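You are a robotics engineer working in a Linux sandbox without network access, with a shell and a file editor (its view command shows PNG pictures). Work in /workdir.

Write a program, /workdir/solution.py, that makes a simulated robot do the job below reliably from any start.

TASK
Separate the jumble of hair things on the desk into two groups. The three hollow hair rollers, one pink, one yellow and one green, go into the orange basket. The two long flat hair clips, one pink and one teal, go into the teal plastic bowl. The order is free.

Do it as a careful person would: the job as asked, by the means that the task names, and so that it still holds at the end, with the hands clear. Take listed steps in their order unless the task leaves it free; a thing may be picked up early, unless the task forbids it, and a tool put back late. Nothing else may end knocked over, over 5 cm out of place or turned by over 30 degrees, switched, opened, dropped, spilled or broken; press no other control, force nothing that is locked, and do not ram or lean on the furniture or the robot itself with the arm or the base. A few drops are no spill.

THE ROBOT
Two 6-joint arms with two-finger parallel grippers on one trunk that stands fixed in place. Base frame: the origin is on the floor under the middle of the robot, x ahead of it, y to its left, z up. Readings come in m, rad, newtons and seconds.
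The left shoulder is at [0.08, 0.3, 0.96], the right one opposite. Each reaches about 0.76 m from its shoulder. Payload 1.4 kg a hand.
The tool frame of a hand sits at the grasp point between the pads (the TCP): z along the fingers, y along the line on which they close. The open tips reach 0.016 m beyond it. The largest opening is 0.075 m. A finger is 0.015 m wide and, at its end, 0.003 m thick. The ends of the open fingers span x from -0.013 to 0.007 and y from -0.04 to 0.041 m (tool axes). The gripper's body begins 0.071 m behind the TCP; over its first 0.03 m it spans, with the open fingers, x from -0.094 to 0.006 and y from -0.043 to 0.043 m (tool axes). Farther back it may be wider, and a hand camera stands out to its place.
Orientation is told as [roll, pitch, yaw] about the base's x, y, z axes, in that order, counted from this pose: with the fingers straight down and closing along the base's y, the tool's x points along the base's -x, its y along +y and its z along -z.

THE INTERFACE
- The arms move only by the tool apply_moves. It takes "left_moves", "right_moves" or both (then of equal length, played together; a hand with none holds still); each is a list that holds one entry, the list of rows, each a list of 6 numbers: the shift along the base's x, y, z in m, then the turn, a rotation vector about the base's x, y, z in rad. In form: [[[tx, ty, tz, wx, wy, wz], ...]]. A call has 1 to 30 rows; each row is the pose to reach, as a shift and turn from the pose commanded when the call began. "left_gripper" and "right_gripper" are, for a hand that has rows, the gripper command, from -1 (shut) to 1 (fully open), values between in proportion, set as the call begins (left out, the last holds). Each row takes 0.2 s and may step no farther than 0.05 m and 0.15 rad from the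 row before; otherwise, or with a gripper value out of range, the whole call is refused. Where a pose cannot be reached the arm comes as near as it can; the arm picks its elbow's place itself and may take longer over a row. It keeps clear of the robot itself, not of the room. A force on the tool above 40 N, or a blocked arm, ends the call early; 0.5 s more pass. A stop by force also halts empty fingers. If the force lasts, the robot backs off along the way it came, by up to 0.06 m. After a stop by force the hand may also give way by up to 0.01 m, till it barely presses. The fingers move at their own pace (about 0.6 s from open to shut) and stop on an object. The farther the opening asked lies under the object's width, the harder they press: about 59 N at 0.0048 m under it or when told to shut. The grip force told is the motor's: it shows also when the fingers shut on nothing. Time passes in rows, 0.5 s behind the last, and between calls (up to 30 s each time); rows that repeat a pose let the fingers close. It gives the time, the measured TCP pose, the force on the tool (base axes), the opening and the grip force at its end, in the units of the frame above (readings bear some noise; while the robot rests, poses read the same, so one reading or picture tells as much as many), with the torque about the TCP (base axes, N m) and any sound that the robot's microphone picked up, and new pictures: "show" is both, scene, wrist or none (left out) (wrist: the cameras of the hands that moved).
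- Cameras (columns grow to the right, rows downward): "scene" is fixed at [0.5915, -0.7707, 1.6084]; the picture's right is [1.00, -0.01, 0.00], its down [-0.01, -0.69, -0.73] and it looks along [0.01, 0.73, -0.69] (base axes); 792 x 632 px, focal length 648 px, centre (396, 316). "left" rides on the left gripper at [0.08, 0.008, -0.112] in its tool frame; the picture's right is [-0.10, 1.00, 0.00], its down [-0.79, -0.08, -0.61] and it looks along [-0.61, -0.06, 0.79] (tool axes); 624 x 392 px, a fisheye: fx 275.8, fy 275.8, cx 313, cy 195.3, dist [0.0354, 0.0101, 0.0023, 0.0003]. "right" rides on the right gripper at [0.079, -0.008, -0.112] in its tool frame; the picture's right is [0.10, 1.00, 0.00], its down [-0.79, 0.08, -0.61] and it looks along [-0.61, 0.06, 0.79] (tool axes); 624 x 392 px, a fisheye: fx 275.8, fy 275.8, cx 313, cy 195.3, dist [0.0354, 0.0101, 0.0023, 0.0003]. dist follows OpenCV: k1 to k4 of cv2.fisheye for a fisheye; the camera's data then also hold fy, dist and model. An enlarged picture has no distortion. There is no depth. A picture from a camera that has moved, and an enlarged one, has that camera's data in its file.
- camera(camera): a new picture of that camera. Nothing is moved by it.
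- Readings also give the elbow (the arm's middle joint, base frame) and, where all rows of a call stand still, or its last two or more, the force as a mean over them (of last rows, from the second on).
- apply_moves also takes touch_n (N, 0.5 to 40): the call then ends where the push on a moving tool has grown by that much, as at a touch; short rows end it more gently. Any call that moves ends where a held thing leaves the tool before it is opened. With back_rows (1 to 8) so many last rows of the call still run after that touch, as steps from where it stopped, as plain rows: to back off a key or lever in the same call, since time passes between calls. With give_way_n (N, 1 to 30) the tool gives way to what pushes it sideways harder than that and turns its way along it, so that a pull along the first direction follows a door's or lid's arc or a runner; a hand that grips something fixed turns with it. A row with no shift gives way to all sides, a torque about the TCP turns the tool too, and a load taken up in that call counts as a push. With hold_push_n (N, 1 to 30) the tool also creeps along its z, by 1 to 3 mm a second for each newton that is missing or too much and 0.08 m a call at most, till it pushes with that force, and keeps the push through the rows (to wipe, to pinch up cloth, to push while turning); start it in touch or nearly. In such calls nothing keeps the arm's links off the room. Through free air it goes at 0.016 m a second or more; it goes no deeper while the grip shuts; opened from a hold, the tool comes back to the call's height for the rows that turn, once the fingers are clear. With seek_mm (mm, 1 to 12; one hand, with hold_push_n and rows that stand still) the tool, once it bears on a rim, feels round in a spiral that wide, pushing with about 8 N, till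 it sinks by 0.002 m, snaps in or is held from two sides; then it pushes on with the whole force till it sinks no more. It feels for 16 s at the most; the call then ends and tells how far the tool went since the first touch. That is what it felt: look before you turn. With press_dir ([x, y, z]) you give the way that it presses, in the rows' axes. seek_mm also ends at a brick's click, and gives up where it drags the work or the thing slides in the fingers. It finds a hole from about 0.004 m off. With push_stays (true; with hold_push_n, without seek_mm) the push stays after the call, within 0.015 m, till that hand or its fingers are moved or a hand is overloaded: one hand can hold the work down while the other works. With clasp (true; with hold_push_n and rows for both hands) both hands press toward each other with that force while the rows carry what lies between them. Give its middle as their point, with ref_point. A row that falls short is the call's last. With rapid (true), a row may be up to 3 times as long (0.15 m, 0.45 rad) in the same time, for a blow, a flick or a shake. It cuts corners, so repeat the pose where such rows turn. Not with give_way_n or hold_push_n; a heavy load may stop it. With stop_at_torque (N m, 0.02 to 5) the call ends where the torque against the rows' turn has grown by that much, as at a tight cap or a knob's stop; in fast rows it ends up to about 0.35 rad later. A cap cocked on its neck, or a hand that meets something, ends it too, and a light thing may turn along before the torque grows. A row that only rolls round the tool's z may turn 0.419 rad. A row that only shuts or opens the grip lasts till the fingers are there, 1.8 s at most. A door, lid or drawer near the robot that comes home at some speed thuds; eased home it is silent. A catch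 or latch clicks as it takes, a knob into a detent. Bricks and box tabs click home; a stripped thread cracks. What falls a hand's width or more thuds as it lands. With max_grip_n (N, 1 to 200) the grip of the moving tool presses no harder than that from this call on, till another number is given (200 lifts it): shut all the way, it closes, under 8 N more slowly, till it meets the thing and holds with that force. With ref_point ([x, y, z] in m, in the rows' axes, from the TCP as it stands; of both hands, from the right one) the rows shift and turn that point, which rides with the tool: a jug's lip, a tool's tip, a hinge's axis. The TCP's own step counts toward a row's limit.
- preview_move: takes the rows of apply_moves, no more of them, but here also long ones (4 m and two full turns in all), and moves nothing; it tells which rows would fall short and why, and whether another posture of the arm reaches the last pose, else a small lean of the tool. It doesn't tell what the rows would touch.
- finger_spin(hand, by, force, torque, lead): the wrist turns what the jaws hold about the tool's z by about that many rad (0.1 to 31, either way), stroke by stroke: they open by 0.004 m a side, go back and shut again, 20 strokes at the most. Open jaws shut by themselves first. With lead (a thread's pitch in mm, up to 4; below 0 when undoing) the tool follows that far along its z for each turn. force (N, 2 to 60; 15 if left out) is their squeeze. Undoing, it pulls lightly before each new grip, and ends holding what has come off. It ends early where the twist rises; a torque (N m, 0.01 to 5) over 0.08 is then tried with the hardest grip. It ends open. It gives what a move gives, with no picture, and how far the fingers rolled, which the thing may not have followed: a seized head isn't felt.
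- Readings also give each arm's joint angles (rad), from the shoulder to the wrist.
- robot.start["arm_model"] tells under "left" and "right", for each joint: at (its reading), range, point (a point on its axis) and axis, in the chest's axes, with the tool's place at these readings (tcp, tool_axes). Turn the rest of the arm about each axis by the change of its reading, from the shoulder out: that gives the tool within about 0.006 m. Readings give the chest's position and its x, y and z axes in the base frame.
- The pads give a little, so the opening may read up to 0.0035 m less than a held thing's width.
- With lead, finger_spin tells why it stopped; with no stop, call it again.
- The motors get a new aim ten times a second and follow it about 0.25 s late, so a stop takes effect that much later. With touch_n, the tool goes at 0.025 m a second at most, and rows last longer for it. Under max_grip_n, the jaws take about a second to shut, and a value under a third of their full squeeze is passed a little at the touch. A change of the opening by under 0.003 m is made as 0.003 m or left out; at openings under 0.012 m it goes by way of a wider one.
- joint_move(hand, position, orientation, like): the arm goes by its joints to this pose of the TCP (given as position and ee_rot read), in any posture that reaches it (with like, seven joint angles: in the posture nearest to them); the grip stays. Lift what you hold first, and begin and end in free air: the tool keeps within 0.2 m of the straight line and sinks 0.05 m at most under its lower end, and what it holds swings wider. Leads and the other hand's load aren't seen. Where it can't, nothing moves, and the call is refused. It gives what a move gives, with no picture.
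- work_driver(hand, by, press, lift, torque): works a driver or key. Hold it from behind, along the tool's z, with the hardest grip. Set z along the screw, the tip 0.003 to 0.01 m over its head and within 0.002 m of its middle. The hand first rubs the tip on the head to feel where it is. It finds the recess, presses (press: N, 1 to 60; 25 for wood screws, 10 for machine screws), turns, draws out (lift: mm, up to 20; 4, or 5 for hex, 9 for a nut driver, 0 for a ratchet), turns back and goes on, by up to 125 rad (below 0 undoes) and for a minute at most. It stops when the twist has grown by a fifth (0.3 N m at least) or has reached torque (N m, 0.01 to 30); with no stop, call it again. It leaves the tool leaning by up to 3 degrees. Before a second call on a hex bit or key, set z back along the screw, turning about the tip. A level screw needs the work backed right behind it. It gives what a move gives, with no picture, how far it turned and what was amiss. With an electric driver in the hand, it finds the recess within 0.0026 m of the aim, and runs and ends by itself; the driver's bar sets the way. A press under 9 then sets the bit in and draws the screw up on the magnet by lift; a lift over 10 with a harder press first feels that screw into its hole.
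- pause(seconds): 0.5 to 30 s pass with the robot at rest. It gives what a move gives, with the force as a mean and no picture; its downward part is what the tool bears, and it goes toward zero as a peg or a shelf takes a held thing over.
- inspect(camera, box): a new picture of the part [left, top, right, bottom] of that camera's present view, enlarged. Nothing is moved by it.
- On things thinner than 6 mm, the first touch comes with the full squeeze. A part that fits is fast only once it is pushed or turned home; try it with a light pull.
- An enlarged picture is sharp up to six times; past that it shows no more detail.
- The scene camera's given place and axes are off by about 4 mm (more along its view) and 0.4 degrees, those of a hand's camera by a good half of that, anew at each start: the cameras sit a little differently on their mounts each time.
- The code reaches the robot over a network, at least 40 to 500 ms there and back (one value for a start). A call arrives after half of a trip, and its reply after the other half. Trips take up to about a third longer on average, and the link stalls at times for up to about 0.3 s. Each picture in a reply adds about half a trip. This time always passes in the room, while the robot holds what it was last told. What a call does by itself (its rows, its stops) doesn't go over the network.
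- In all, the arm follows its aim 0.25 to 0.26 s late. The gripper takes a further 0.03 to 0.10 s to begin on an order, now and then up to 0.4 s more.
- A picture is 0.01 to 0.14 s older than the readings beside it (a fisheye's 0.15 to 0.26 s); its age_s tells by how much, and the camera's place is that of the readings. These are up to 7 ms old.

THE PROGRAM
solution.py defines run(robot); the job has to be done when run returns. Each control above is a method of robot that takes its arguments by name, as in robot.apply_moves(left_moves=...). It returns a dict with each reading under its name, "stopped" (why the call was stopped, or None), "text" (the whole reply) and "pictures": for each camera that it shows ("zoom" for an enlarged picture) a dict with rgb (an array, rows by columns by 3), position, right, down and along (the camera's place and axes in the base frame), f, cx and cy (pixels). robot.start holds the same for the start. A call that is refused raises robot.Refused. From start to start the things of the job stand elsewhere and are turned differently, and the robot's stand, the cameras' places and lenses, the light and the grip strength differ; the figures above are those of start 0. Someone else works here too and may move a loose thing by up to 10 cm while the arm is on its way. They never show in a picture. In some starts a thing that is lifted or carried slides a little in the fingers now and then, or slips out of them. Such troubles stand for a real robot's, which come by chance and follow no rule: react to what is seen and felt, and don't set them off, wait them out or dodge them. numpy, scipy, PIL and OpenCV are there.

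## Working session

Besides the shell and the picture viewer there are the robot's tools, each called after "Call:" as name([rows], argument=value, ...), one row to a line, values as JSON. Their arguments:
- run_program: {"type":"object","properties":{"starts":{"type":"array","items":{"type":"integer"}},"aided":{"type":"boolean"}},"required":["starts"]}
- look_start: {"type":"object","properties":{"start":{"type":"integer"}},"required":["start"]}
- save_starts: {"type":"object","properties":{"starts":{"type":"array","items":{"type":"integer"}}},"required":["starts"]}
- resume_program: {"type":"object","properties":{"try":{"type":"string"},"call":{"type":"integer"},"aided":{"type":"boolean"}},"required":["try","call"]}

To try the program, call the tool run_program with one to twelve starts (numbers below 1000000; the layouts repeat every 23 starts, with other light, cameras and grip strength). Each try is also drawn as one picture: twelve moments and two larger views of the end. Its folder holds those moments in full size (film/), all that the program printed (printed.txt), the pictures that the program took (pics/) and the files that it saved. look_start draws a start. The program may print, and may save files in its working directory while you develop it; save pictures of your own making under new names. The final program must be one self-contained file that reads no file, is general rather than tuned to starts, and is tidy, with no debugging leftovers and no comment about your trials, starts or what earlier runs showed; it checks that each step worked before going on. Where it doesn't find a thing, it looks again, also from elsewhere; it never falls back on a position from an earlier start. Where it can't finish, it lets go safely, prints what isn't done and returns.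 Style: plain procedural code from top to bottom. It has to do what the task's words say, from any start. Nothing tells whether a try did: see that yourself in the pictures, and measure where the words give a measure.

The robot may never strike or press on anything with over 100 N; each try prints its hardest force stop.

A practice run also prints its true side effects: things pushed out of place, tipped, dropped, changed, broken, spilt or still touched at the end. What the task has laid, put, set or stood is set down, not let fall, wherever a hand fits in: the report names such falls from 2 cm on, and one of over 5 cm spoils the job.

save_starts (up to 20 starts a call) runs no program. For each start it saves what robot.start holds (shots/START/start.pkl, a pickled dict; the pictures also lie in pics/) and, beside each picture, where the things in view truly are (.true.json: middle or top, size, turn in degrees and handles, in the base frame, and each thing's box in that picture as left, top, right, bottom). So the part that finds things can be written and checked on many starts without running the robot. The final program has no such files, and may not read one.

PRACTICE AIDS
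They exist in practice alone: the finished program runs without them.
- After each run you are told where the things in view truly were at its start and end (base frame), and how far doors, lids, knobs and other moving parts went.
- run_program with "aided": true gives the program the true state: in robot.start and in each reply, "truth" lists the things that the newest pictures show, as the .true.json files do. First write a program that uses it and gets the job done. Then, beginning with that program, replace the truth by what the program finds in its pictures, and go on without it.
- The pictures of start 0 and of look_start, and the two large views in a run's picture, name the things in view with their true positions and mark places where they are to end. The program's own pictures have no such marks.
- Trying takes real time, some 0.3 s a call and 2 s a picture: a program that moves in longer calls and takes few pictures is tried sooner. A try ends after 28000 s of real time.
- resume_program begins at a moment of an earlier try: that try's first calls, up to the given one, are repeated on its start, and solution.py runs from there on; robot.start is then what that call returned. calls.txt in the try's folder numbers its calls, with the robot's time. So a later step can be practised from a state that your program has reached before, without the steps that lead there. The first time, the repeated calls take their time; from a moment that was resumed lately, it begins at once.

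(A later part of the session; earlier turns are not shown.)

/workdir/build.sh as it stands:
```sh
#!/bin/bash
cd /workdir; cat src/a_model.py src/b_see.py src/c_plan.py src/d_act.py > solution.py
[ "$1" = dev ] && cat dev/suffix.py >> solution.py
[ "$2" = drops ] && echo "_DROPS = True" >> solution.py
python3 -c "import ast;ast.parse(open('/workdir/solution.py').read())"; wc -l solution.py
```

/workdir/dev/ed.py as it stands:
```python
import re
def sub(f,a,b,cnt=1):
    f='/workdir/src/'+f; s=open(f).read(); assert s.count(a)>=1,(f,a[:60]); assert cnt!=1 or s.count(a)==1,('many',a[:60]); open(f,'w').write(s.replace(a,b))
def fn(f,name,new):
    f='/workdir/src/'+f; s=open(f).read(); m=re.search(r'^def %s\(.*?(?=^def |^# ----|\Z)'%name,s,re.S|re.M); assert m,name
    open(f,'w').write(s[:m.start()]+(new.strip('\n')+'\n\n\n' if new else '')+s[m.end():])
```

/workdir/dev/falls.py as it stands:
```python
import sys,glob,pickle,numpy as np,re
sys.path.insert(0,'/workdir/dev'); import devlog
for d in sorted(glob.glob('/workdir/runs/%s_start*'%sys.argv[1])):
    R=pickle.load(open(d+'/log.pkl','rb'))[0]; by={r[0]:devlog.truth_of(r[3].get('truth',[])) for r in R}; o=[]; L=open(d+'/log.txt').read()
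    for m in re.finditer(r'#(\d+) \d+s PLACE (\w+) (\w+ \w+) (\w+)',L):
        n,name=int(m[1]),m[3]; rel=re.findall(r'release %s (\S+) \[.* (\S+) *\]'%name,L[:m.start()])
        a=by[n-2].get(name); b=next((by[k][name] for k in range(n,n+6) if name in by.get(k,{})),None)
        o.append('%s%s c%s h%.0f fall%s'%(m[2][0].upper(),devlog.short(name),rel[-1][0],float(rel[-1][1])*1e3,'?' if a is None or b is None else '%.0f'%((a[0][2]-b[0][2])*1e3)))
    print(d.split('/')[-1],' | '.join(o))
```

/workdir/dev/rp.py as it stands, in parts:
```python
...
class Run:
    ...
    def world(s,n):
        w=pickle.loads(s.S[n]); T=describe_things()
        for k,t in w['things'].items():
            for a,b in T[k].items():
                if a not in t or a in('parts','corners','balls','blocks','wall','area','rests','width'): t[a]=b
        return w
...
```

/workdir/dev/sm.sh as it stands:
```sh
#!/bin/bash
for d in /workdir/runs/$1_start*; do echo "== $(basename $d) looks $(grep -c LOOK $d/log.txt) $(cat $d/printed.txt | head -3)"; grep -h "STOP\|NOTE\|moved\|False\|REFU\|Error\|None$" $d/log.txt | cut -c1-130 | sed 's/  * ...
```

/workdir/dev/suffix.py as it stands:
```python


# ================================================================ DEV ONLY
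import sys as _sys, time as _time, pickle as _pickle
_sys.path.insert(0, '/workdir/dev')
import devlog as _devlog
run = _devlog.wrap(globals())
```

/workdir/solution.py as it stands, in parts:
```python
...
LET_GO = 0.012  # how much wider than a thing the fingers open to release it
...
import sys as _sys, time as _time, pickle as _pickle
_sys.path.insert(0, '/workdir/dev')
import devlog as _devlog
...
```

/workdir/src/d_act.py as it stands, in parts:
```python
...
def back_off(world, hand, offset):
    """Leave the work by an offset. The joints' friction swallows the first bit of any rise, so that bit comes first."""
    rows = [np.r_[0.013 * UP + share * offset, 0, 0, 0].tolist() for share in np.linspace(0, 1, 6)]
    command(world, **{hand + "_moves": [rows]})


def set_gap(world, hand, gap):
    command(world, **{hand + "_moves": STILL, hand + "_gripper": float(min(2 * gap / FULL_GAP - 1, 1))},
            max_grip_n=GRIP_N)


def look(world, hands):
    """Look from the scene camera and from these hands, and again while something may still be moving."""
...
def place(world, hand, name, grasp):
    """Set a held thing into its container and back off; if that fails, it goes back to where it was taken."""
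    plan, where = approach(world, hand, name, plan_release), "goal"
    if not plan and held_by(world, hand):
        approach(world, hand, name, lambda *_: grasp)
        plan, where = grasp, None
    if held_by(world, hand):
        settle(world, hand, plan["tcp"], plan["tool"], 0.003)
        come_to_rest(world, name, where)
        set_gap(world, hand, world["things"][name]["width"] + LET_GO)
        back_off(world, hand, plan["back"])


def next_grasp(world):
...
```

Call:
run_program(starts=[400,401,402,403,404,405,406,407,408,409], aided=true)

```text
start 400: the program ran to its end; ended at 326 s after 128 calls; force stops 0; side effects: none; picture: runs/025_start400/film.png
truly, at the start (base frame, m): hair roller middle [0.576, 0.161, 0.874], turned -139.0 degrees; roller basket middle [0.59, -0.085, 0.897], turned -94.0 degrees; hair roller middle [0.538, 0.292, 0.874], turned -151.0 degrees; hair roller middle [0.648, 0.106, 0.874], turned -19.0 degrees; sectioning clip middle [0.498, -0.299, 0.847], turned -92.0 degrees; tint bowl middle [0.507, -0.449, 0.872], turned -179.0 degrees; sectioning clip middle [0.514, -0.262, 0.847], turned -92.0 degrees; sectioning clip jaw middle [0.497, -0.306, 0.854], turned to -0.0 degrees (shut 0.0, open 24.0); sectioning clip jaw middle [0.514, -0.269, 0.854], turned to -0.0 degrees (shut 0.0, open 24.0); second station desk right drawer middle [0.546, -0.42, 0.735], slid to 0.0 (shut 0.0, open 0.25); hair ties box middle [0.56, -0.584, 0.863], turned -94.0 degrees; sample box middle [0.725, -0.305, 0.893], turned -94.0 degrees; samples box middle [0.723, -0.337, 0.914], turned -94.0 degrees; balayage board middle [0.565, 0.58, 1.057], turned -32.0 degrees; samples box middle [0.727, -0.271, 0.914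], turned -94.0 degrees; samples box middle [0.718, -0.403, 0.914], turned -94.0 degrees
truly, at the end (base frame, m): hair roller middle [0.554, -0.057, 0.878], turned -156.0 degrees; roller basket middle [0.59, -0.085, 0.897], turned -94.0 degrees; hair roller middle [0.549, -0.138, 0.882], turned -154.0 degrees; hair roller middle [0.602, -0.024, 0.878], turned -35.0 degrees; sectioning clip middle [0.522, -0.453, 0.862], turned -165.0 degrees; tint bowl middle [0.507, -0.449, 0.872], turned -179.0 degrees; sectioning clip middle [0.533, -0.436, 0.869], turned -22.0 degrees; sectioning clip jaw middle [0.537, -0.437, 0.877], turned to -0.0 degrees (shut 0.0, open 24.0); sectioning clip jaw middle [0.517, -0.455, 0.87], turned to -0.0 degrees (shut 0.0, open 24.0); balayage board middle [0.565, 0.58, 1.057], turned -32.0 degrees; samples box middle [0.727, -0.271, 0.914], turned -94.0 degrees; samples box middle [0.723, -0.337, 0.914], turned -94.0 degrees; samples box middle [0.732, -0.205, 0.914], turned -94.0 degrees; hair pins box middle [0.736, 0.206, 0.928], turned -86.0 degrees; sample box middle [0.725, -0.305, 0.893], turned -94.0 degrees; samples box middle [0.718, -0.403, 0.914], turned -94.0 degrees
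truly, parts that move: sectioning clip jaw turns from 0 (shut) to 24 (open) degrees: -0 at the start, -0 to -0 on the way, -0 at the end; sectioning clip jaw turns from 0 (shut) to 24 (open) degrees: -0 at the start, -0 to -0 on the way, -0 at the end; second station desk right drawer slides from 0 (shut) to 250 (open) mm: 0 at the start, 0 to 0 on the way, 0 at the end; second station desk left drawer slides from 0 (shut) to 250 (open) mm: 0 at the start, 0 to 0 on the way, 0 at the end; sectioning clip jaw turns from 0 (shut) to 24 (open) degrees: -0 at the start, -0 to -0 on the way, -0 at the end; sectioning clip jaw turns from 0 (shut) to 24 (open) degrees: 0 at the start, 0 to 0 on the way, -0 at the end; sectioning clip jaw turns from 0 (shut) to 24 (open) degrees: -0 at the start, -0 to -0 on the way, -0 at the end; sectioning clip jaw turns from 0 (shut) to 24 (open) degrees: -0 at the start, -0 to -0 on the way, -0 at the end

start 401: the program ran to its end; ended at 333 s after 126 calls; force stops 0; side effects: none; picture: runs/025_start401/film.png
truly, at the start (base frame, m): hair roller middle [0.503, 0.274, 0.874], turned 177.0 degrees; roller basket middle [0.607, -0.042, 0.897], turned -94.0 degrees; hair roller middle [0.561, 0.331, 0.874], turned 142.0 degrees; hair roller middle [0.648, 0.201, 0.874], turned 54.0 degrees; sectioning clip middle [0.516, -0.257, 0.847], turned -91.0 degrees; tint bowl middle [0.54, -0.394, 0.872], turned -94.0 degrees; sectioning clip middle [0.532, -0.22, 0.847], turned -92.0 degrees; sectioning clip jaw middle [0.516, -0.264, 0.854], turned to -0.0 degrees (shut 0.0, open 24.0); sectioning clip jaw middle [0.532, -0.227, 0.854], turned to -0.0 degrees (shut 0.0, open 24.0); second station desk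 right drawer middle [0.565, -0.377, 0.735], slid to 0.0 (shut 0.0, open 0.25); hair ties box middle [0.581, -0.541, 0.863], turned -94.0 degrees; hair oil bottle middle [0.516, -0.617, 0.908], turned -94.0 degrees; samples box middle [0.741, -0.293, 0.914], turned -94.0 degrees; samples box middle [0.737, -0.359, 0.914], turned -94.0 degrees; sample box middle [0.743, -0.261, 0.893], turned -94.0 degrees; balayage board middle [0.577, 0.623, 1.057], turned -32.0 degrees
truly, at the end (base frame, m): hair roller middle [0.558, -0.077, 0.878], turned 171.0 degrees; roller basket middle [0.607, -0.042, 0.897], turned -94.0 degrees; hair roller middle [0.569, -0.01, 0.878], turned 103.0 degrees; hair roller middle [0.624, 0.021, 0.878], turned 25.0 degrees; sectioning clip middle [0.541, -0.376, 0.862], turned 99.0 degrees; tint bowl middle [0.54, -0.394, 0.872], turned -94.0 degrees; sectioning clip middle [0.532, -0.391, 0.869], turned -49.0 degrees; sectioning clip jaw middle [0.54, -0.37, 0.87], turned to -0.0 degrees (shut 0.0, open 24.0); sectioning clip jaw middle [0.534, -0.394, 0.878], turned to -0.0 degrees (shut 0.0, open 24.0); samples box middle [0.741, -0.293, 0.914], turned -94.0 degrees; samples box middle [0.746, -0.227, 0.914], turned -94.0 degrees; balayage board middle [0.577, 0.623, 1.057], turned -32.0 degrees; samples box middle [0.737, -0.359, 0.914], turned -94.0 degrees; hair pins box middle [0.75, 0.25, 0.928], turned -86.0 degrees; sample box middle [0.743, -0.261, 0.893], turned -94.0 degrees; samples box middle [0.75, -0.161, 0.914], turned -94.0 degrees
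truly, parts that move: sectioning clip jaw turns from 0 (shut) to 24 (open) degrees: -0 at the start, -0 to -0 on the way, -0 at the end; sectioning clip jaw turns from 0 (shut) to 24 (open) degrees: -0 at the start, -0 to -0 on the way, -0 at the end; second station desk right drawer slides from 0 (shut) to 250 (open) mm: 0 at the start, 0 to 0 on the way, 0 at the end; second station desk left drawer slides from 0 (shut) to 250 (open) mm: 0 at the start, 0 to 0 on the way, 0 at the end; white cart top right drawer slides from 0 (shut) to 304 (open) mm: 0 at the start, 0 to 0 on the way, 0 at the end; sectioning clip jaw turns from 0 (shut) to 24 (open) degrees: -0 at the start, -0 to -0 on the way, -0 at the end; sectioning clip jaw turns from 0 (shut) to 24 (open) degrees: -0 at the start, -0 to -0 on the way, -0 at the end; sectioning clip jaw turns from 0 (shut) to 24 (open) degrees: -0 at the start, -0 to -0 on the way, -0 at the end

start 402: the program ran to its end; ended at 334 s after 132 calls; force stops 0; side effects: none; picture: runs/025_start402/film.png
truly, at the start (base frame, m): hair roller middle [0.553, 0.134, 0.874], turned -100.0 degrees; roller basket middle [0.584, -0.063, 0.897], turned -94.0 degrees; hair roller middle [0.498, 0.241, 0.874], turned -78.0 degrees; hair roller middle [0.668, 0.304, 0.874], turned -17.0 degrees; sectioning clip middle [0.492, -0.278, 0.847], turned -92.0 degrees; tint bowl middle [0.515, -0.415, 0.872], turned -94.0 degrees; sectioning clip middle [0.509, -0.241, 0.847], turned -92.0 degrees; sectioning clip jaw middle [0.492, -0.284, 0.854], turned to -0.0 degrees (shut 0.0, open 24.0); sectioning clip jaw middle [0.508, -0.247, 0.854], turned to -0.0 degrees (shut 0.0, open 24.0); second station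 desk right drawer middle [0.541, -0.398, 0.735], slid to 0.0 (shut 0.0, open 0.25); hair ties box middle [0.555, -0.562, 0.863], turned -94.0 degrees; samples box middle [0.717, -0.315, 0.914], turned -94.0 degrees; sample box middle [0.72, -0.283, 0.893], turned -94.0 degrees; samples box middle [0.713, -0.381, 0.914], turned -94.0 degrees; samples box middle [0.722, -0.249, 0.914], turned -94.0 degrees; hair pins box middle [0.73, 0.227, 0.928], turned -86.0 degrees
truly, at the end (base frame, m): hair roller middle [0.59, -0.004, 0.878], turned -113.0 degrees; roller basket middle [0.584, -0.063, 0.897], turned -94.0 degrees; hair roller middle [0.54, -0.041, 0.878], turned -97.0 degrees; hair roller middle [0.539, -0.098, 0.878], turned -31.0 degrees; sectioning clip middle [0.515, -0.397, 0.862], turned 111.0 degrees; tint bowl middle [0.515, -0.415, 0.872], turned -94.0 degrees; sectioning clip middle [0.514, -0.418, 0.872], turned -19.0 degrees; sectioning clip jaw middle [0.514, -0.392, 0.87], turned to -0.0 degrees (shut 0.0, open 24.0); sectioning clip jaw middle [0.522, -0.414, 0.874], turned to -0.0 degrees (shut 0.0, open 24.0); hair pins box middle [0.73, 0.227, 0.928], turned -86.0 degrees; samples box middle [0.717, -0.315, 0.914], turned -94.0 degrees; samples box middle [0.722, -0.249, 0.914], turned -94.0 degrees; samples box middle [0.713, -0.381, 0.914], turned -94.0 degrees; balayage board middle [0.559, 0.602, 1.057], turned -32.0 degrees; sample box middle [0.72, -0.283, 0.893], turned -94.0 degrees; samples box middle [0.726, -0.183, 0.914], turned -94.0 degrees
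truly, parts that move: sectioning clip jaw turns from 0 (shut) to 24 (open) degrees: -0 at the start, -0 to -0 on the way, -0 at the end; sectioning clip jaw turns from 0 (shut) to 24 (open) degrees: -0 at the start, -0 to -0 on the way, -0 at the end; second station desk right drawer slides from 0 (shut) to 250 (open) mm: 0 at the start, 0 to 0 on the way, 0 at the end; second station desk left drawer slides from 0 (shut) to 250 (open) mm: 0 at the start, 0 to 0 on the way, 0 at the end; sectioning clip jaw turns from 0 (shut) to 24 (open) degrees: 0.1 at the start, 0.1 to 0.1 on the way, 0.1 at the end; sectioning clip jaw turns from 0 (shut) to 24 (open) degrees: 0 at the start, 0 to 0 on the way, 0 at the end; sectioning clip jaw turns from 0 (shut) to 24 (open) degrees: 0 at the start, 0 to 0 on the way, 0 at the end; sectioning clip jaw turns from 0 (shut) to 24 (open) degrees: -0 at the start, -0 to -0 on the way, -0 at the end

start 403: the program ran to its end; ended at 351 s after 122 calls; force stops 0; side effects: none; picture: runs/025_start403/film.png
truly, at the start (base frame, m): hair roller middle [0.575, 0.153, 0.874], turned -61.0 degrees; roller basket middle [0.6, -0.021, 0.897], turned -90.0 degrees; hair roller middle [0.561, 0.296, 0.874], turned 126.0 degrees; hair roller middle [0.658, 0.213, 0.874], turned 133.0 degrees; sectioning clip middle [0.523, -0.241, 0.847], turned -88.0 degrees; tint bowl middle [0.554, -0.377, 0.872], turned -90.0 degrees; sectioning clip middle [0.537, -0.203, 0.847], turned -88.0 degrees; sectioning clip jaw middle [0.523, -0.248, 0.854], turned to -0.0 degrees (shut 0.0, open 24.0); sectioning clip jaw middle [0.537, -0.21, 0.854], turned to -0.0 degrees (shut 0.0, open 24.0); second station desk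 right drawer middle [0.579, -0.358, 0.735], slid to 0.0 (shut 0.0, open 0.25); hair ties box middle [0.604, -0.521, 0.863], turned -90.0 degrees; hair pins box middle [0.726, 0.279, 0.928], turned -82.0 degrees; second station desk left drawer middle [0.58, 0.066, 0.735], slid to 0.0 (shut 0.0, open 0.25); hair oil bottle middle [0.544, -0.601, 0.908], turned -90.0 degrees; samples box middle [0.749, -0.329, 0.914], turned -90.0 degrees; samples box middle [0.75, -0.263, 0.914], turned -90.0 degrees
truly, at the end (base frame, m): hair roller middle [0.553, -0.063, 0.878], turned 19.0 degrees; roller basket middle [0.601, -0.021, 0.897], turned -90.0 degrees; hair roller middle [0.551, 0.008, 0.878], turned 97.0 degrees; hair roller middle [0.606, 0.047, 0.878], turned 68.0 degrees; sectioning clip middle [0.556, -0.359, 0.863], turned 71.0 degrees; tint bowl middle [0.554, -0.377, 0.872], turned -90.0 degrees; sectioning clip middle [0.54, -0.365, 0.868], turned -89.0 degrees; sectioning clip jaw middle [0.54, -0.369, 0.876], turned to -0.0 degrees (shut 0.0, open 24.0); sectioning clip jaw middle [0.559, -0.355, 0.87], turned to -0.0 degrees (shut 0.0, open 24.0); hair pins box middle [0.726, 0.279, 0.928], turned -82.0 degrees; samples box middle [0.75, -0.263, 0.914], turned -90.0 degrees; samples box middle [0.749, -0.329, 0.914], turned -90.0 degrees; hair ties box middle [0.604, -0.521, 0.863], turned -90.0 degrees; samples box middle [0.75, -0.197, 0.914], turned -90.0 degrees; sample box middle [0.75, -0.231, 0.893], turned -90.0 degrees; balayage board middle [0.531, 0.641, 1.057], turned -28.0 degrees
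truly, parts that move: sectioning clip jaw turns from 0 (shut) to 24 (open) degrees: -0 at the start, -0 to -0 on the way, -0 at the end; sectioning clip jaw turns from 0 (shut) to 24 (open) degrees: -0 at the start, -0 to -0 on the way, -0 at the end; second station desk right drawer slides from 0 (shut) to 250 (open) mm: 0 at the start, 0 to 0 on the way, 0 at the end; second station desk left drawer slides from 0 (shut) to 250 (open) mm: 0 at the start, 0 to 0 on the way, 0 at the end; sectioning clip jaw turns from 0 (shut) to 24 (open) degrees: -0 at the start, -0 to -0 on the way, -0 at the end; sectioning clip jaw turns from 0 (shut) to 24 (open) degrees: 0 at the start, 0 to 0 on the way, 0 at the end; sectioning clip jaw turns from 0 (shut) to 24 (open) degrees: -0 at the start, -0 to -0 on the way, -0 at the end; sectioning clip jaw turns from 0 (shut) to 24 (open) degrees: -0 at the start, -0 to -0 on the way, -0 at the end

start 404: the program ran to its end; ended at 382 s after 129 calls; force stops 0; side effects: none; picture: runs/025_start404/film.png
truly, at the start (base frame, m): hair roller middle [0.509, 0.309, 0.874], turned 132.0 degrees; roller basket middle [0.598, 0.003, 0.897], turned -95.0 degrees; hair roller middle [0.584, 0.201, 0.874], turned 171.0 degrees; hair roller middle [0.674, 0.186, 0.874], turned -130.0 degrees; sectioning clip middle [0.501, -0.209, 0.847], turned -93.0 degrees; tint bowl middle [0.599, -0.306, 0.872], turned -98.0 degrees; sectioning clip middle [0.518, -0.172, 0.847], turned -93.0 degrees; sectioning clip jaw middle [0.5, -0.215, 0.854], turned to -0.0 degrees (shut 0.0, open 24.0); sectioning clip jaw middle [0.518, -0.179, 0.854], turned to -0.0 degrees (shut 0.0, open 24.0); second station desk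 right drawer middle [0.546, -0.33, 0.735], slid to 0.0 (shut 0.0, open 0.25); hair ties box middle [0.556, -0.495, 0.863], turned -95.0 degrees; hair oil bottle middle [0.489, -0.569, 0.908], turned -95.0 degrees; samples box middle [0.718, -0.317, 0.914], turned -95.0 degrees; samples box middle [0.725, -0.252, 0.914], turned -95.0 degrees; sample box middle [0.728, -0.22, 0.893], turned -95.0 degrees; samples box middle [0.731, -0.186, 0.914], turned -95.0 degrees
truly, at the end (base frame, m): hair roller middle [0.543, 0.029, 0.878], turned 106.0 degrees; roller basket middle [0.598, 0.003, 0.897], turned -95.0 degrees; hair roller middle [0.6, 0.062, 0.878], turned 179.0 degrees; hair roller middle [0.546, -0.033, 0.878], turned -106.0 degrees; sectioning clip middle [0.604, -0.286, 0.863], turned 79.0 degrees; tint bowl middle [0.601, -0.304, 0.872], turned -97.0 degrees; sectioning clip middle [0.614, -0.294, 0.867], turned -107.0 degrees; sectioning clip jaw middle [0.603, -0.28, 0.87], turned to -0.0 degrees (shut 0.0, open 24.0); sectioning clip jaw middle [0.617, -0.301, 0.872], turned to -0.0 degrees (shut 0.0, open 24.0); samples box middle [0.725, -0.252, 0.914], turned -95.0 degrees; samples box middle [0.718, -0.317, 0.914], turned -95.0 degrees; samples box middle [0.731, -0.186, 0.914], turned -95.0 degrees; hair ties box middle [0.556, -0.495, 0.863], turned -95.0 degrees; sample box middle [0.728, -0.22, 0.893], turned -95.0 degrees; hair pins box middle [0.751, 0.29, 0.928], turned -87.0 degrees; samples box middle [0.737, -0.12, 0.914], turned -95.0 degrees
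truly, parts that move: sectioning clip jaw turns from 0 (shut) to 24 (open) degrees: -0 at the start, -0 to -0 on the way, -0 at the end; sectioning clip jaw turns from 0 (shut) to 24 (open) degrees: -0 at the start, -0 to -0 on the way, -0 at the end; second station desk right drawer slides from 0 (shut) to 250 (open) mm: 0 at the start, 0 to 0 on the way, 0 at the end; second station desk left drawer slides from 0 (shut) to 250 (open) mm: 0 at the start, 0 to 0 on the way, 0 at the end; sectioning clip jaw turns from 0 (shut) to 24 (open) degrees: -0 at the start, -0 to -0 on the way, -0 at the end; sectioning clip jaw turns from 0 (shut) to 24 (open) degrees: -0 at the start, -0 to -0 on the way, -0 at the end; sectioning clip jaw turns from 0 (shut) to 24 (open) degrees: -0 at the start, -0 to -0 on the way, -0 at the end; sectioning clip jaw turns from 0 (shut) to 24 (open) degrees: -0 at the start, -0 to -0 on the way, -0 at the end

start 405: the program ran to its end; ended at 322 s after 133 calls; force stops 0; side effects: none; picture: runs/025_start405/film.png
truly, at the start (base frame, m): hair roller middle [0.556, 0.123, 0.874], turned -178.0 degrees; roller basket middle [0.634, -0.058, 0.897], turned -96.0 degrees; hair roller middle [0.67, 0.12, 0.874], turned 135.0 degrees; hair roller middle [0.573, 0.328, 0.874], turned -166.0 degrees; sectioning clip middle [0.533, -0.268, 0.847], turned -94.0 degrees; tint bowl middle [0.52, -0.423, 0.872], turned -5.0 degrees; sectioning clip middle [0.551, -0.232, 0.847], turned -94.0 degrees; sectioning clip jaw middle [0.532, -0.275, 0.854], turned to -0.0 degrees (shut 0.0, open 24.0); sectioning clip jaw middle [0.55, -0.239, 0.854], turned to -0.0 degrees (shut 0.0, open 24.0); second station desk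 right drawer middle [0.576, -0.39, 0.735], slid to 0.0 (shut 0.0, open 0.25); hair ties box middle [0.583, -0.555, 0.863], turned -96.0 degrees; hair oil bottle middle [0.515, -0.628, 0.908], turned -96.0 degrees; samples box middle [0.756, -0.315, 0.914], turned -96.0 degrees; samples box middle [0.749, -0.38, 0.914], turned -96.0 degrees; sample box middle [0.76, -0.283, 0.893], turned -96.0 degrees; samples box middle [0.764, -0.249, 0.914], turned -96.0 degrees
truly, at the end (base frame, m): hair roller middle [0.579, -0.085, 0.878], turned -178.0 degrees; roller basket middle [0.634, -0.058, 0.897], turned -96.0 degrees; hair roller middle [0.587, -0.018, 0.878], turned 158.0 degrees; hair roller middle [0.652, -0.003, 0.878], turned 167.0 degrees; sectioning clip middle [0.502, -0.424, 0.863], turned -157.0 degrees; tint bowl middle [0.52, -0.423, 0.872], turned -5.0 degrees; sectioning clip middle [0.503, -0.41, 0.867], turned 19.0 degrees; sectioning clip jaw middle [0.508, -0.41, 0.875], turned to -0.0 degrees (shut 0.0, open 24.0); sectioning clip jaw middle [0.498, -0.426, 0.871], turned to -0.0 degrees (shut 0.0, open 24.0); samples box middle [0.756, -0.315, 0.914], turned -96.0 degrees; samples box middle [0.764, -0.249, 0.914], turned -96.0 degrees; samples box middle [0.749, -0.38, 0.914], turned -96.0 degrees; balayage board middle [0.637, 0.608, 1.057], turned -34.0 degrees; sample box middle [0.76, -0.283, 0.893], turned -96.0 degrees; samples box middle [0.771, -0.184, 0.914], turned -96.0 degrees; hair pins box middle [0.792, 0.227, 0.928], turned -88.0 degrees
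truly, parts that move: sectioning clip jaw turns from 0 (shut) to 24 (open) degrees: -0 at the start, -0 to -0 on the way, -0 at the end; sectioning clip jaw turns from 0 (shut) to 24 (open) degrees: -0 at the start, -0 to -0 on the way, -0 at the end; second station desk right drawer slides from 0 (shut) to 250 (open) mm: 0 at the start, 0 to 0 on the way, 0 at the end; second station desk left drawer slides from 0 (shut) to 250 (open) mm: 0 at the start, 0 to 0 on the way, 0 at the end; white cart top right drawer slides from 0 (shut) to 304 (open) mm: 0 at the start, 0 to 0 on the way, 0 at the end; sectioning clip jaw turns from 0 (shut) to 24 (open) degrees: -0 at the start, -0 to -0 on the way, -0 at the end; sectioning clip jaw turns from 0 (shut) to 24 (open) degrees: -0 at the start, -0 to -0 on the way, -0 at the end; sectioning clip jaw turns from 0 (shut) to 24 (open) degrees: -0 at the start, -0 to -0 on the way, -0 at the end

start 406: the program ran to its end; ended at 365 s after 141 calls; force stops 0; side effects: none; picture: runs/025_start406/film.png
truly, at the start (base frame, m): hair roller middle [0.652, 0.159, 0.874], turned -156.0 degrees; roller basket middle [0.655, -0.022, 0.897], turned -95.0 degrees; hair roller middle [0.635, 0.332, 0.874], turned 33.0 degrees; hair roller middle [0.742, 0.321, 0.874], turned -4.0 degrees; sectioning clip middle [0.561, -0.235, 0.847], turned -92.0 degrees; tint bowl middle [0.582, -0.373, 0.872], turned -95.0 degrees; sectioning clip middle [0.578, -0.199, 0.847], turned -92.0 degrees; sectioning clip jaw middle [0.56, -0.242, 0.854], turned to -0.0 degrees (shut 0.0, open 24.0); sectioning clip jaw middle [0.577, -0.205, 0.854], turned to -0.0 degrees (shut 0.0, open 24.0); second station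 desk right drawer middle [0.608, -0.356, 0.735], slid to 0.0 (shut 0.0, open 0.25); hair ties box middle [0.621, -0.521, 0.863], turned -95.0 degrees; hair oil bottle middle [0.554, -0.596, 0.908], turned -95.0 degrees; second station desk left drawer middle [0.641, 0.066, 0.735], slid to 0.0 (shut 0.0, open 0.25); samples box middle [0.78, -0.341, 0.914], turned -95.0 degrees; samples box middle [0.785, -0.275, 0.914], turned -95.0 degrees; sample box middle [0.788, -0.243, 0.893], turned -95.0 degrees
truly, at the end (base frame, m): hair roller middle [0.601, -0.06, 0.878], turned -106.0 degrees; roller basket middle [0.655, -0.022, 0.897], turned -95.0 degrees; hair roller middle [0.612, 0.005, 0.878], turned -1.0 degrees; hair roller middle [0.66, 0.048, 0.878], turned -58.0 degrees; sectioning clip middle [0.585, -0.357, 0.863], turned 103.0 degrees; tint bowl middle [0.582, -0.375, 0.872], turned -95.0 degrees; sectioning clip middle [0.575, -0.373, 0.868], turned -47.0 degrees; sectioning clip jaw middle [0.578, -0.376, 0.876], turned to -0.0 degrees (shut 0.0, open 24.0); sectioning clip jaw middle [0.583, -0.352, 0.87], turned to -0.0 degrees (shut 0.0, open 24.0); hair ties box middle [0.621, -0.521, 0.863], turned -95.0 degrees; samples box middle [0.78, -0.341, 0.914], turned -95.0 degrees; hair oil bottle middle [0.554, -0.596, 0.908], turned -95.0 degrees; samples box middle [0.785, -0.275, 0.914], turned -95.0 degrees; hair pins box middle [0.803, 0.267, 0.928], turned -87.0 degrees; second station desk right drawer middle [0.608, -0.356, 0.735], slid to 0.0 (shut 0.0, open 0.25); samples box middle [0.791, -0.209, 0.914], turned -95.0 degrees
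truly, parts that move: sectioning clip jaw turns from 0 (shut) to 24 (open) degrees: -0 at the start, -0 to -0 on the way, -0 at the end; sectioning clip jaw turns from 0 (shut) to 24 (open) degrees: -0 at the start, -0 to -0 on the way, -0 at the end; second station desk right drawer slides from 0 (shut) to 250 (open) mm: 0 at the start, 0 to 0 on the way, 0 at the end; second station desk left drawer slides from 0 (shut) to 250 (open) mm: 0 at the start, 0 to 0 on the way, 0 at the end; sectioning clip jaw turns from 0 (shut) to 24 (open) degrees: -0 at the start, -0 to -0 on the way, -0 at the end; sectioning clip jaw turns from 0 (shut) to 24 (open) degrees: -0 at the start, -0 to -0 on the way, -0 at the end; sectioning clip jaw turns from 0 (shut) to 24 (open) degrees: -0 at the start, -0 to -0 on the way, -0 at the end; sectioning clip jaw turns from 0 (shut) to 24 (open) degrees: -0 at the start, -0 to -0 on the way, -0 at the end

start 407: the program ran to its end; ended at 360 s after 123 calls; force stops 0; side effects: none; picture: runs/025_start407/film.png
truly, at the start (base frame, m): hair roller middle [0.623, 0.226, 0.874], turned -97.0 degrees; roller basket middle [0.641, 0.031, 0.897], turned -94.0 degrees; hair roller middle [0.682, 0.275, 0.874], turned -87.0 degrees; hair roller middle [0.687, 0.2, 0.874], turned 128.0 degrees; sectioning clip middle [0.549, -0.183, 0.847], turned -92.0 degrees; tint bowl middle [0.571, -0.321, 0.872], turned -94.0 degrees; sectioning clip middle [0.566, -0.146, 0.847], turned -92.0 degrees; sectioning clip jaw middle [0.549, -0.189, 0.854], turned to -0.0 degrees (shut 0.0, open 24.0); sectioning clip jaw middle [0.565, -0.153, 0.854], turned to -0.0 degrees (shut 0.0, open 24.0); second station desk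 right drawer middle [0.597, -0.303, 0.735], slid to 0.0 (shut 0.0, open 0.25); hair ties box middle [0.611, -0.468, 0.863], turned -94.0 degrees; hair oil bottle middle [0.546, -0.543, 0.908], turned -94.0 degrees; second station desk left drawer middle [0.627, 0.12, 0.735], slid to 0.0 (shut 0.0, open 0.25); samples box middle [0.769, -0.286, 0.914], turned -94.0 degrees; hair gel bottle middle [0.707, -0.525, 0.898], turned -94.0 degrees; samples box middle [0.774, -0.22, 0.914], turned -94.0 degrees
truly, at the end (base frame, m): hair roller middle [0.639, 0.095, 0.878], turned -87.0 degrees; roller basket middle [0.641, 0.031, 0.897], turned -94.0 degrees; hair roller middle [0.586, 0.051, 0.878], turned -119.0 degrees; hair roller middle [0.596, -0.012, 0.878], turned -159.0 degrees; sectioning clip middle [0.575, -0.306, 0.863], turned -61.0 degrees; tint bowl middle [0.571, -0.32, 0.872], turned -94.0 degrees; sectioning clip middle [0.559, -0.295, 0.87], turned 67.0 degrees; sectioning clip jaw middle [0.558, -0.289, 0.877], turned to -0.0 degrees (shut 0.0, open 24.0); sectioning clip jaw middle [0.576, -0.311, 0.87], turned to -0.0 degrees (shut 0.0, open 24.0); hair ties box middle [0.611, -0.468, 0.863], turned -94.0 degrees; hair oil bottle middle [0.546, -0.543, 0.908], turned -94.0 degrees; samples box middle [0.769, -0.286, 0.914], turned -94.0 degrees; samples box middle [0.774, -0.22, 0.914], turned -94.0 degrees; hair pins box middle [0.787, 0.322, 0.928], turned -86.0 degrees; second station desk right drawer middle [0.597, -0.303, 0.735], slid to 0.0 (shut 0.0, open 0.25); samples box middle [0.779, -0.155, 0.914], turned -94.0 degrees
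truly, parts that move: sectioning clip jaw turns from 0 (shut) to 24 (open) degrees: -0 at the start, -0 to -0 on the way, -0 at the end; sectioning clip jaw turns from 0 (shut) to 24 (open) degrees: -0 at the start, -0 to -0 on the way, -0 at the end; second station desk right drawer slides from 0 (shut) to 250 (open) mm: 0 at the start, 0 to 0 on the way, 0 at the end; second station desk left drawer slides from 0 (shut) to 250 (open) mm: 0 at the start, 0 to 0 on the way, 0 at the end; sectioning clip jaw turns from 0 (shut) to 24 (open) degrees: 0 at the start, 0 to 0 on the way, 0 at the end; sectioning clip jaw turns from 0 (shut) to 24 (open) degrees: -0 at the start, -0 to -0 on the way, -0 at the end; sectioning clip jaw turns from 0 (shut) to 24 (open) degrees: -0 at the start, -0 to -0 on the way, -0 at the end; sectioning clip jaw turns from 0 (shut) to 24 (open) degrees: -0 at the start, -0 to -0 on the way, -0 at the end

start 408: the program ran to its end; ended at 340 s after 126 calls; force stops 0; side effects: none; picture: runs/025_start408/film.png
truly, at the start (base frame, m): hair roller middle [0.616, 0.281, 0.874], turned -154.0 degrees; roller basket middle [0.604, -0.004, 0.897], turned -95.0 degrees; hair roller middle [0.509, 0.284, 0.874], turned -122.0 degrees; hair roller middle [0.523, 0.356, 0.874], turned 35.0 degrees; sectioning clip middle [0.507, -0.216, 0.847], turned -93.0 degrees; tint bowl middle [0.527, -0.355, 0.872], turned -95.0 degrees; sectioning clip middle [0.525, -0.18, 0.847], turned -93.0 degrees; sectioning clip jaw middle [0.507, -0.223, 0.854], turned to -0.0 degrees (shut 0.0, open 24.0); sectioning clip jaw middle [0.524, -0.187, 0.854], turned to -0.0 degrees (shut 0.0, open 24.0); second station desk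 right drawer middle [0.553, -0.338, 0.735], slid to 0.0 (shut 0.0, open 0.25); hair ties box middle [0.564, -0.502, 0.863], turned -95.0 degrees; hair oil bottle middle [0.497, -0.577, 0.908], turned -95.0 degrees; second station desk left drawer middle [0.591, 0.084, 0.735], slid to 0.0 (shut 0.0, open 0.25); samples box middle [0.726, -0.324, 0.914], turned -95.0 degrees; samples box middle [0.731, -0.258, 0.914], turned -95.0 degrees; sample box middle [0.734, -0.227, 0.893], turned -95.0 degrees
truly, at the end (base frame, m): hair roller middle [0.552, 0.019, 0.878], turned 166.0 degrees; roller basket middle [0.604, -0.004, 0.897], turned -95.0 degrees; hair roller middle [0.61, 0.058, 0.878], turned -175.0 degrees; hair roller middle [0.555, -0.043, 0.878], turned 30.0 degrees; sectioning clip middle [0.529, -0.337, 0.863], turned 83.0 degrees; tint bowl middle [0.527, -0.355, 0.872], turned -95.0 degrees; sectioning clip middle [0.518, -0.353, 0.871], turned -53.0 degrees; sectioning clip jaw middle [0.52, -0.356, 0.879], turned to -0.0 degrees (shut 0.0, open 24.0); sectioning clip jaw middle [0.53, -0.332, 0.87], turned to -0.0 degrees (shut 0.0, open 24.0); samples box middle [0.726, -0.324, 0.914], turned -95.0 degrees; samples box middle [0.731, -0.258, 0.914], turned -95.0 degrees; hair ties box middle [0.564, -0.502, 0.863], turned -95.0 degrees; samples box middle [0.737, -0.193, 0.914], turned -95.0 degrees; hair pins box middle [0.755, 0.284, 0.928], turned -87.0 degrees; sample box middle [0.734, -0.227, 0.893], turned -95.0 degrees; hair oil bottle middle [0.497, -0.577, 0.908], turned -95.0 degrees
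truly, parts that move: sectioning clip jaw turns from 0 (shut) to 24 (open) degrees: -0 at the start, -0 to -0 on the way, -0 at the end; sectioning clip jaw turns from 0 (shut) to 24 (open) degrees: -0 at the start, -0 to -0 on the way, -0 at the end; second station desk right drawer slides from 0 (shut) to 250 (open) mm: 0 at the start, 0 to 0 on the way, 0 at the end; second station desk left drawer slides from 0 (shut) to 250 (open) mm: 0 at the start, 0 to 0 on the way, 0 at the end; sectioning clip jaw turns from 0 (shut) to 24 (open) degrees: 0 at the start, 0 to 0 on the way, 0 at the end; sectioning clip jaw turns from 0 (shut) to 24 (open) degrees: 0.1 at the start, 0.1 to 0.1 on the way, 0.1 at the end; sectioning clip jaw turns from 0 (shut) to 24 (open) degrees: 0.1 at the start, 0.1 to 0.1 on the way, 0.1 at the end; sectioning clip jaw turns from 0 (shut) to 24 (open) degrees: 0.1 at the start, 0.1 to 0.1 on the way, 0.1 at the end

start 409: the program ran to its end; ended at 403 s after 133 calls; force stops 0; side effects: none; picture: runs/025_start409/film.png
truly, at the start (base frame, m): hair roller middle [0.605, 0.105, 0.874], turned -135.0 degrees; roller basket middle [0.603, -0.086, 0.897], turned -94.0 degrees; hair roller middle [0.521, 0.207, 0.874], turned 145.0 degrees; hair roller middle [0.663, 0.221, 0.874], turned 69.0 degrees; sectioning clip middle [0.509, -0.3, 0.847], turned -92.0 degrees; tint bowl middle [0.531, -0.438, 0.872], turned -94.0 degrees; sectioning clip middle [0.526, -0.263, 0.847], turned -92.0 degrees; sectioning clip jaw middle [0.509, -0.307, 0.854], turned to -0.0 degrees (shut 0.0, open 24.0); sectioning clip jaw middle [0.525, -0.27, 0.854], turned to -0.0 degrees (shut 0.0, open 24.0); second station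 desk right drawer middle [0.556, -0.421, 0.735], slid to 0.0 (shut 0.0, open 0.25); hair ties box middle [0.569, -0.585, 0.863], turned -94.0 degrees; sample box middle [0.736, -0.307, 0.893], turned -94.0 degrees; balayage board middle [0.582, 0.579, 1.057], turned -32.0 degrees; samples box middle [0.734, -0.339, 0.914], turned -94.0 degrees; samples box middle [0.739, -0.273, 0.914], turned -94.0 degrees; samples box middle [0.729, -0.405, 0.914], turned -94.0 degrees
truly, at the end (base frame, m): hair roller middle [0.575, -0.131, 0.864], turned -13.0 degrees; roller basket middle [0.603, -0.086, 0.897], turned -94.0 degrees; hair roller middle [0.634, -0.12, 0.865], turned -130.0 degrees; hair roller middle [0.576, -0.038, 0.878], turned 22.0 degrees; sectioning clip middle [0.532, -0.415, 0.863], turned 93.0 degrees; tint bowl middle [0.53, -0.433, 0.872], turned -94.0 degrees; sectioning clip middle [0.523, -0.432, 0.871], turned -45.0 degrees; sectioning clip jaw middle [0.533, -0.41, 0.87], turned to -0.0 degrees (shut 0.0, open 24.0); sectioning clip jaw middle [0.528, -0.433, 0.878], turned to -0.0 degrees (shut 0.0, open 24.0); balayage board middle [0.582, 0.579, 1.057], turned -32.0 degrees; samples box middle [0.739, -0.273, 0.914], turned -94.0 degrees; samples box middle [0.734, -0.339, 0.914], turned -94.0 degrees; samples box middle [0.744, -0.207, 0.914], turned -94.0 degrees; hair pins box middle [0.75, 0.203, 0.928], turned -86.0 degrees; sample box middle [0.736, -0.307, 0.893], turned -94.0 degrees; samples box middle [0.729, -0.405, 0.914], turned -94.0 degrees
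truly, parts that move: sectioning clip jaw turns from 0 (shut) to 24 (open) degrees: -0 at the start, -0 to -0 on the way, -0 at the end; sectioning clip jaw turns from 0 (shut) to 24 (open) degrees: -0 at the start, -0 to -0 on the way, -0 at the end; second station desk right drawer slides from 0 (shut) to 250 (open) mm: 0 at the start, 0 to 0 on the way, 0 at the end; second station desk left drawer slides from 0 (shut) to 250 (open) mm: 0 at the start, 0 to 0 on the way, 0 at the end; white cart top right drawer slides from 0 (shut) to 304 (open) mm: 0 at the start, 0 to 0 on the way, 0 at the end; sectioning clip jaw turns from 0 (shut) to 24 (open) degrees: -0 at the start, -0 to -0 on the way, -0 at the end; sectioning clip jaw turns from 0 (shut) to 24 (open) degrees: 0 at the start, 0 to 0 on the way, -0 at the end; sectioning clip jaw turns from 0 (shut) to 24 (open) degrees: -0 at the start, -0 to -0 on the way, -0 at the end
```

```bash
cd /workdir && dev/sm.sh 025 | cut -c1-160 | grep -v '^$'; python3 dev/falls.py 025 | cut -c10-
```

```text
== 025_start400 looks 45 
#53 154s mv green roller [ 7. -5. -1.]
#105 286s NOTE right hand out of reach, approached as far as the arm can row 1 (row 1: the arm can't take that pose from this post
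#125 321s mv teal clip [ 1. -3. -9.]
== 025_start401 looks 45 
#80 226s mv yellow roller [ 6. 1. -12.]
#104 292s mv pink clip [ 0. -4. -11.]
#123 328s mv teal clip [ 5. 0. -8.]
== 025_start402 looks 44 
#49 149s mv pink roller [ 3. 4. -8.]
#80 221s mv yellow roller [ 4. 4. -13.]
#106 287s mv pink clip [ 0. -2. -11.]
#129 328s mv teal clip [ 2. 2. -9.]
== 025_start403 looks 44 
#98 299s mv pink clip [ 0. -1. -8.]
#119 343s mv teal clip [ 7. 4. -10.]
== 025_start404 looks 42 
#50 167s mv green roller [ 2. 3. -8.]
#75 242s mv yellow roller [-3. -6. -6.]
#101 319s mv pink clip [-2. 0. -8.]
#126 374s mv teal clip [ -3. 9. -14.]
== 025_start405 looks 48 
#58 160s mv green roller [-8. 9. -7.]
#87 225s mv yellow roller [ 11. -3. -12.]
#109 277s mv pink clip [ 1. 0. -10.]
#130 317s mv teal clip [ 1. -8. -13.]
== 025_start406 looks 44 
#58 166s mv pink roller [-4. -4. -7.]
#89 242s mv yellow roller [ 0. 7. -10.]
#138 359s mv teal clip [ 5. 3. -8.]
== 025_start407 looks 43 
#25 88s mv green roller [-3. 0. -8.]
#48 156s mv pink roller [ 1. 4. -11.]
#76 227s mv yellow roller [-7. -5. -4.]
#99 294s mv pink clip [ -6. -1. -10.]
#120 353s mv teal clip [ 3. 0. -11.]
== 025_start408 looks 45 
#124 335s mv teal clip [ 7. 4. -5.]
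== 025_start409 looks 47 
#34 120s mv green roller [ -1. 6. -15.]
#86 280s mv pink roller [ 8. 5. -18.]
#107 344s mv bowl [-1. 4. 0.]
#130 396s mv teal clip [ 3. 0. -10.]
400 Lpr c0.40 h5 fall2 | Lgr c1.04 h4 fall2 | Lyr c0.97 h11 fall2 | Rpc c0.96 h4 fall2 | Rtc c1.27 h4 fall9
401 Lgr c0.43 h4 fall5 | Lpr c0.65 h4 fall4 | Lyr c1.16 h13 fall13 | Rpc c0.91 h4 fall11 | Rtc c1.45 h4 fall8
402 Lgr c0.44 h4 fall6 | Lpr c0.62 h6 fall8 | Lyr c0.89 h11 fall13 | Rpc c0.96 h4 fall11 | Rtc c1.41 h4 fall9
403 Lgr c0.35 h4 fall3 | Lpr c0.58 h5 fall3 | Lyr c0.68 h7 fall2 | Rpc c1.03 h4 fall8 | Rtc c1.50 h4 fall10
404 Lpr c0.33 h4 fall6 | Lgr c0.58 h8 fall8 | Lyr c0.60 h5 fall6 | Rpc c1.07 h4 fall8 | Rtc c1.34 h4 fall14
405 Rpr c0.45 h4 fall3 | Lgr c0.90 h5 fall7 | Lyr c1.76 h17 fall12 | Rpc c0.91 h4 fall10 | Rtc c1.34 h4 fall13
406 Lgr c0.43 h6 fall4 | Lpr c0.92 h9 fall9 | Lyr c1.31 h13 fall11 | Rpc c1.12 h4 fall7 | Rtc c1.40 h4 fall8
407 Lgr c0.38 h4 fall8 | Lpr c0.64 h9 fall11 | Lyr c0.90 h7 fall4 | Rpc c1.20 h4 fall10 | Rtc c1.60 h5 fall11
408 Lpr c0.32 h4 fall2 | Lgr c0.50 h5 fall3 | Lyr c0.49 h5 fall5 | Rpc c1.16 h4 fall7 | Rtc c1.59 h4 fall11
409 Rgr c0.59 h4 fall15 | Lyr c0.47 h5 fall5 | Rpr c0.73 h4 fall18 | Rpc c0.92 h4 fall7 | Rtc c1.38 h5 fall10
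```

```bash
cd /workdir && python3 - <<'EOF'
import sys; sys.path.insert(0,'/workdir/dev')
from ed import *
sub('d_act.py','''        set_gap(world, hand, world["things"][name]["width"] + LET_GO)
        back_off(world, hand, plan["back"])
''','''        set_gap(world, hand, world["things"][name]["width"] + LET_GO)
        back_off(world, hand, plan["back"])
        look(world, [hand])
''')
sub('d_act.py','''"""Set a held thing into its container and back off; if that fails, it goes back to where it was taken."""''',
'''"""Set a held thing into its container, back off and look. If there is no way in, it is put back where it was."""''')
EOF
./build.sh; awk 'length>120' solution.py; grep -n "print(\|open(\|truth\|_log\|dbg\|import " solution.py; grep -n -i "#.*\(trial\|start [0-9]\|run [0-9]\|debug\|todo\)" solution.py
python3 - <<'EOF'
import ast,collections
t=ast.parse(open('/workdir/solution.py').read())
loads=collections.Counter(n.id for n in ast.walk(t) if isinstance(n,ast.Name) and isinstance(n.ctx,ast.Load))
for n in t.body:
    if isinstance(n,ast.FunctionDef):
        if not loads[n.name]: print('unused fn',n.name)
        l={x.id for x in ast.walk(n) if isinstance(x,ast.Name) and isinstance(x.ctx,ast.Load)}
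        s={x.id for x in ast.walk(n) if isinstance(x,ast.Name) and isinstance(x.ctx,ast.Store)}|{a.arg for a in n.args.args}
        if s-l-{'_'}: print(n.name,'unused',s-l-{'_'})
    if isinstance(n,ast.Assign) and not loads[n.targets[0].id]: print('unused const',n.targets[0].id)
EOF
sed -n 272,282p solution.py
```

```text
1156 solution.py
8:import cv2
9:import numpy as np
10:from scipy.spatial.transform import Rotation
1156:        print(f"Not done, as far as can be seen: the {name} is not in the {world['things'][name]['goal']}.")
unused fn run


def held_by(world, hand):
    return next((name for name, thing in world["things"].items() if thing["where"] == hand), None)


def minimise(world, cost, pool, step, bounds=(-np.inf, np.inf), rounds=16, parents=24):
    """Let the best of a pool of parameter vectors descend by shrinking random steps; gives the winner and its cost."""
    value, random = cost(pool), world["random"]
    for size, keep in zip(np.geomspace(1.3, 0.2, rounds), np.geomspace(parents, 1, rounds).astype(int)):
        pool = pool[np.argsort(value)[:keep]]
```

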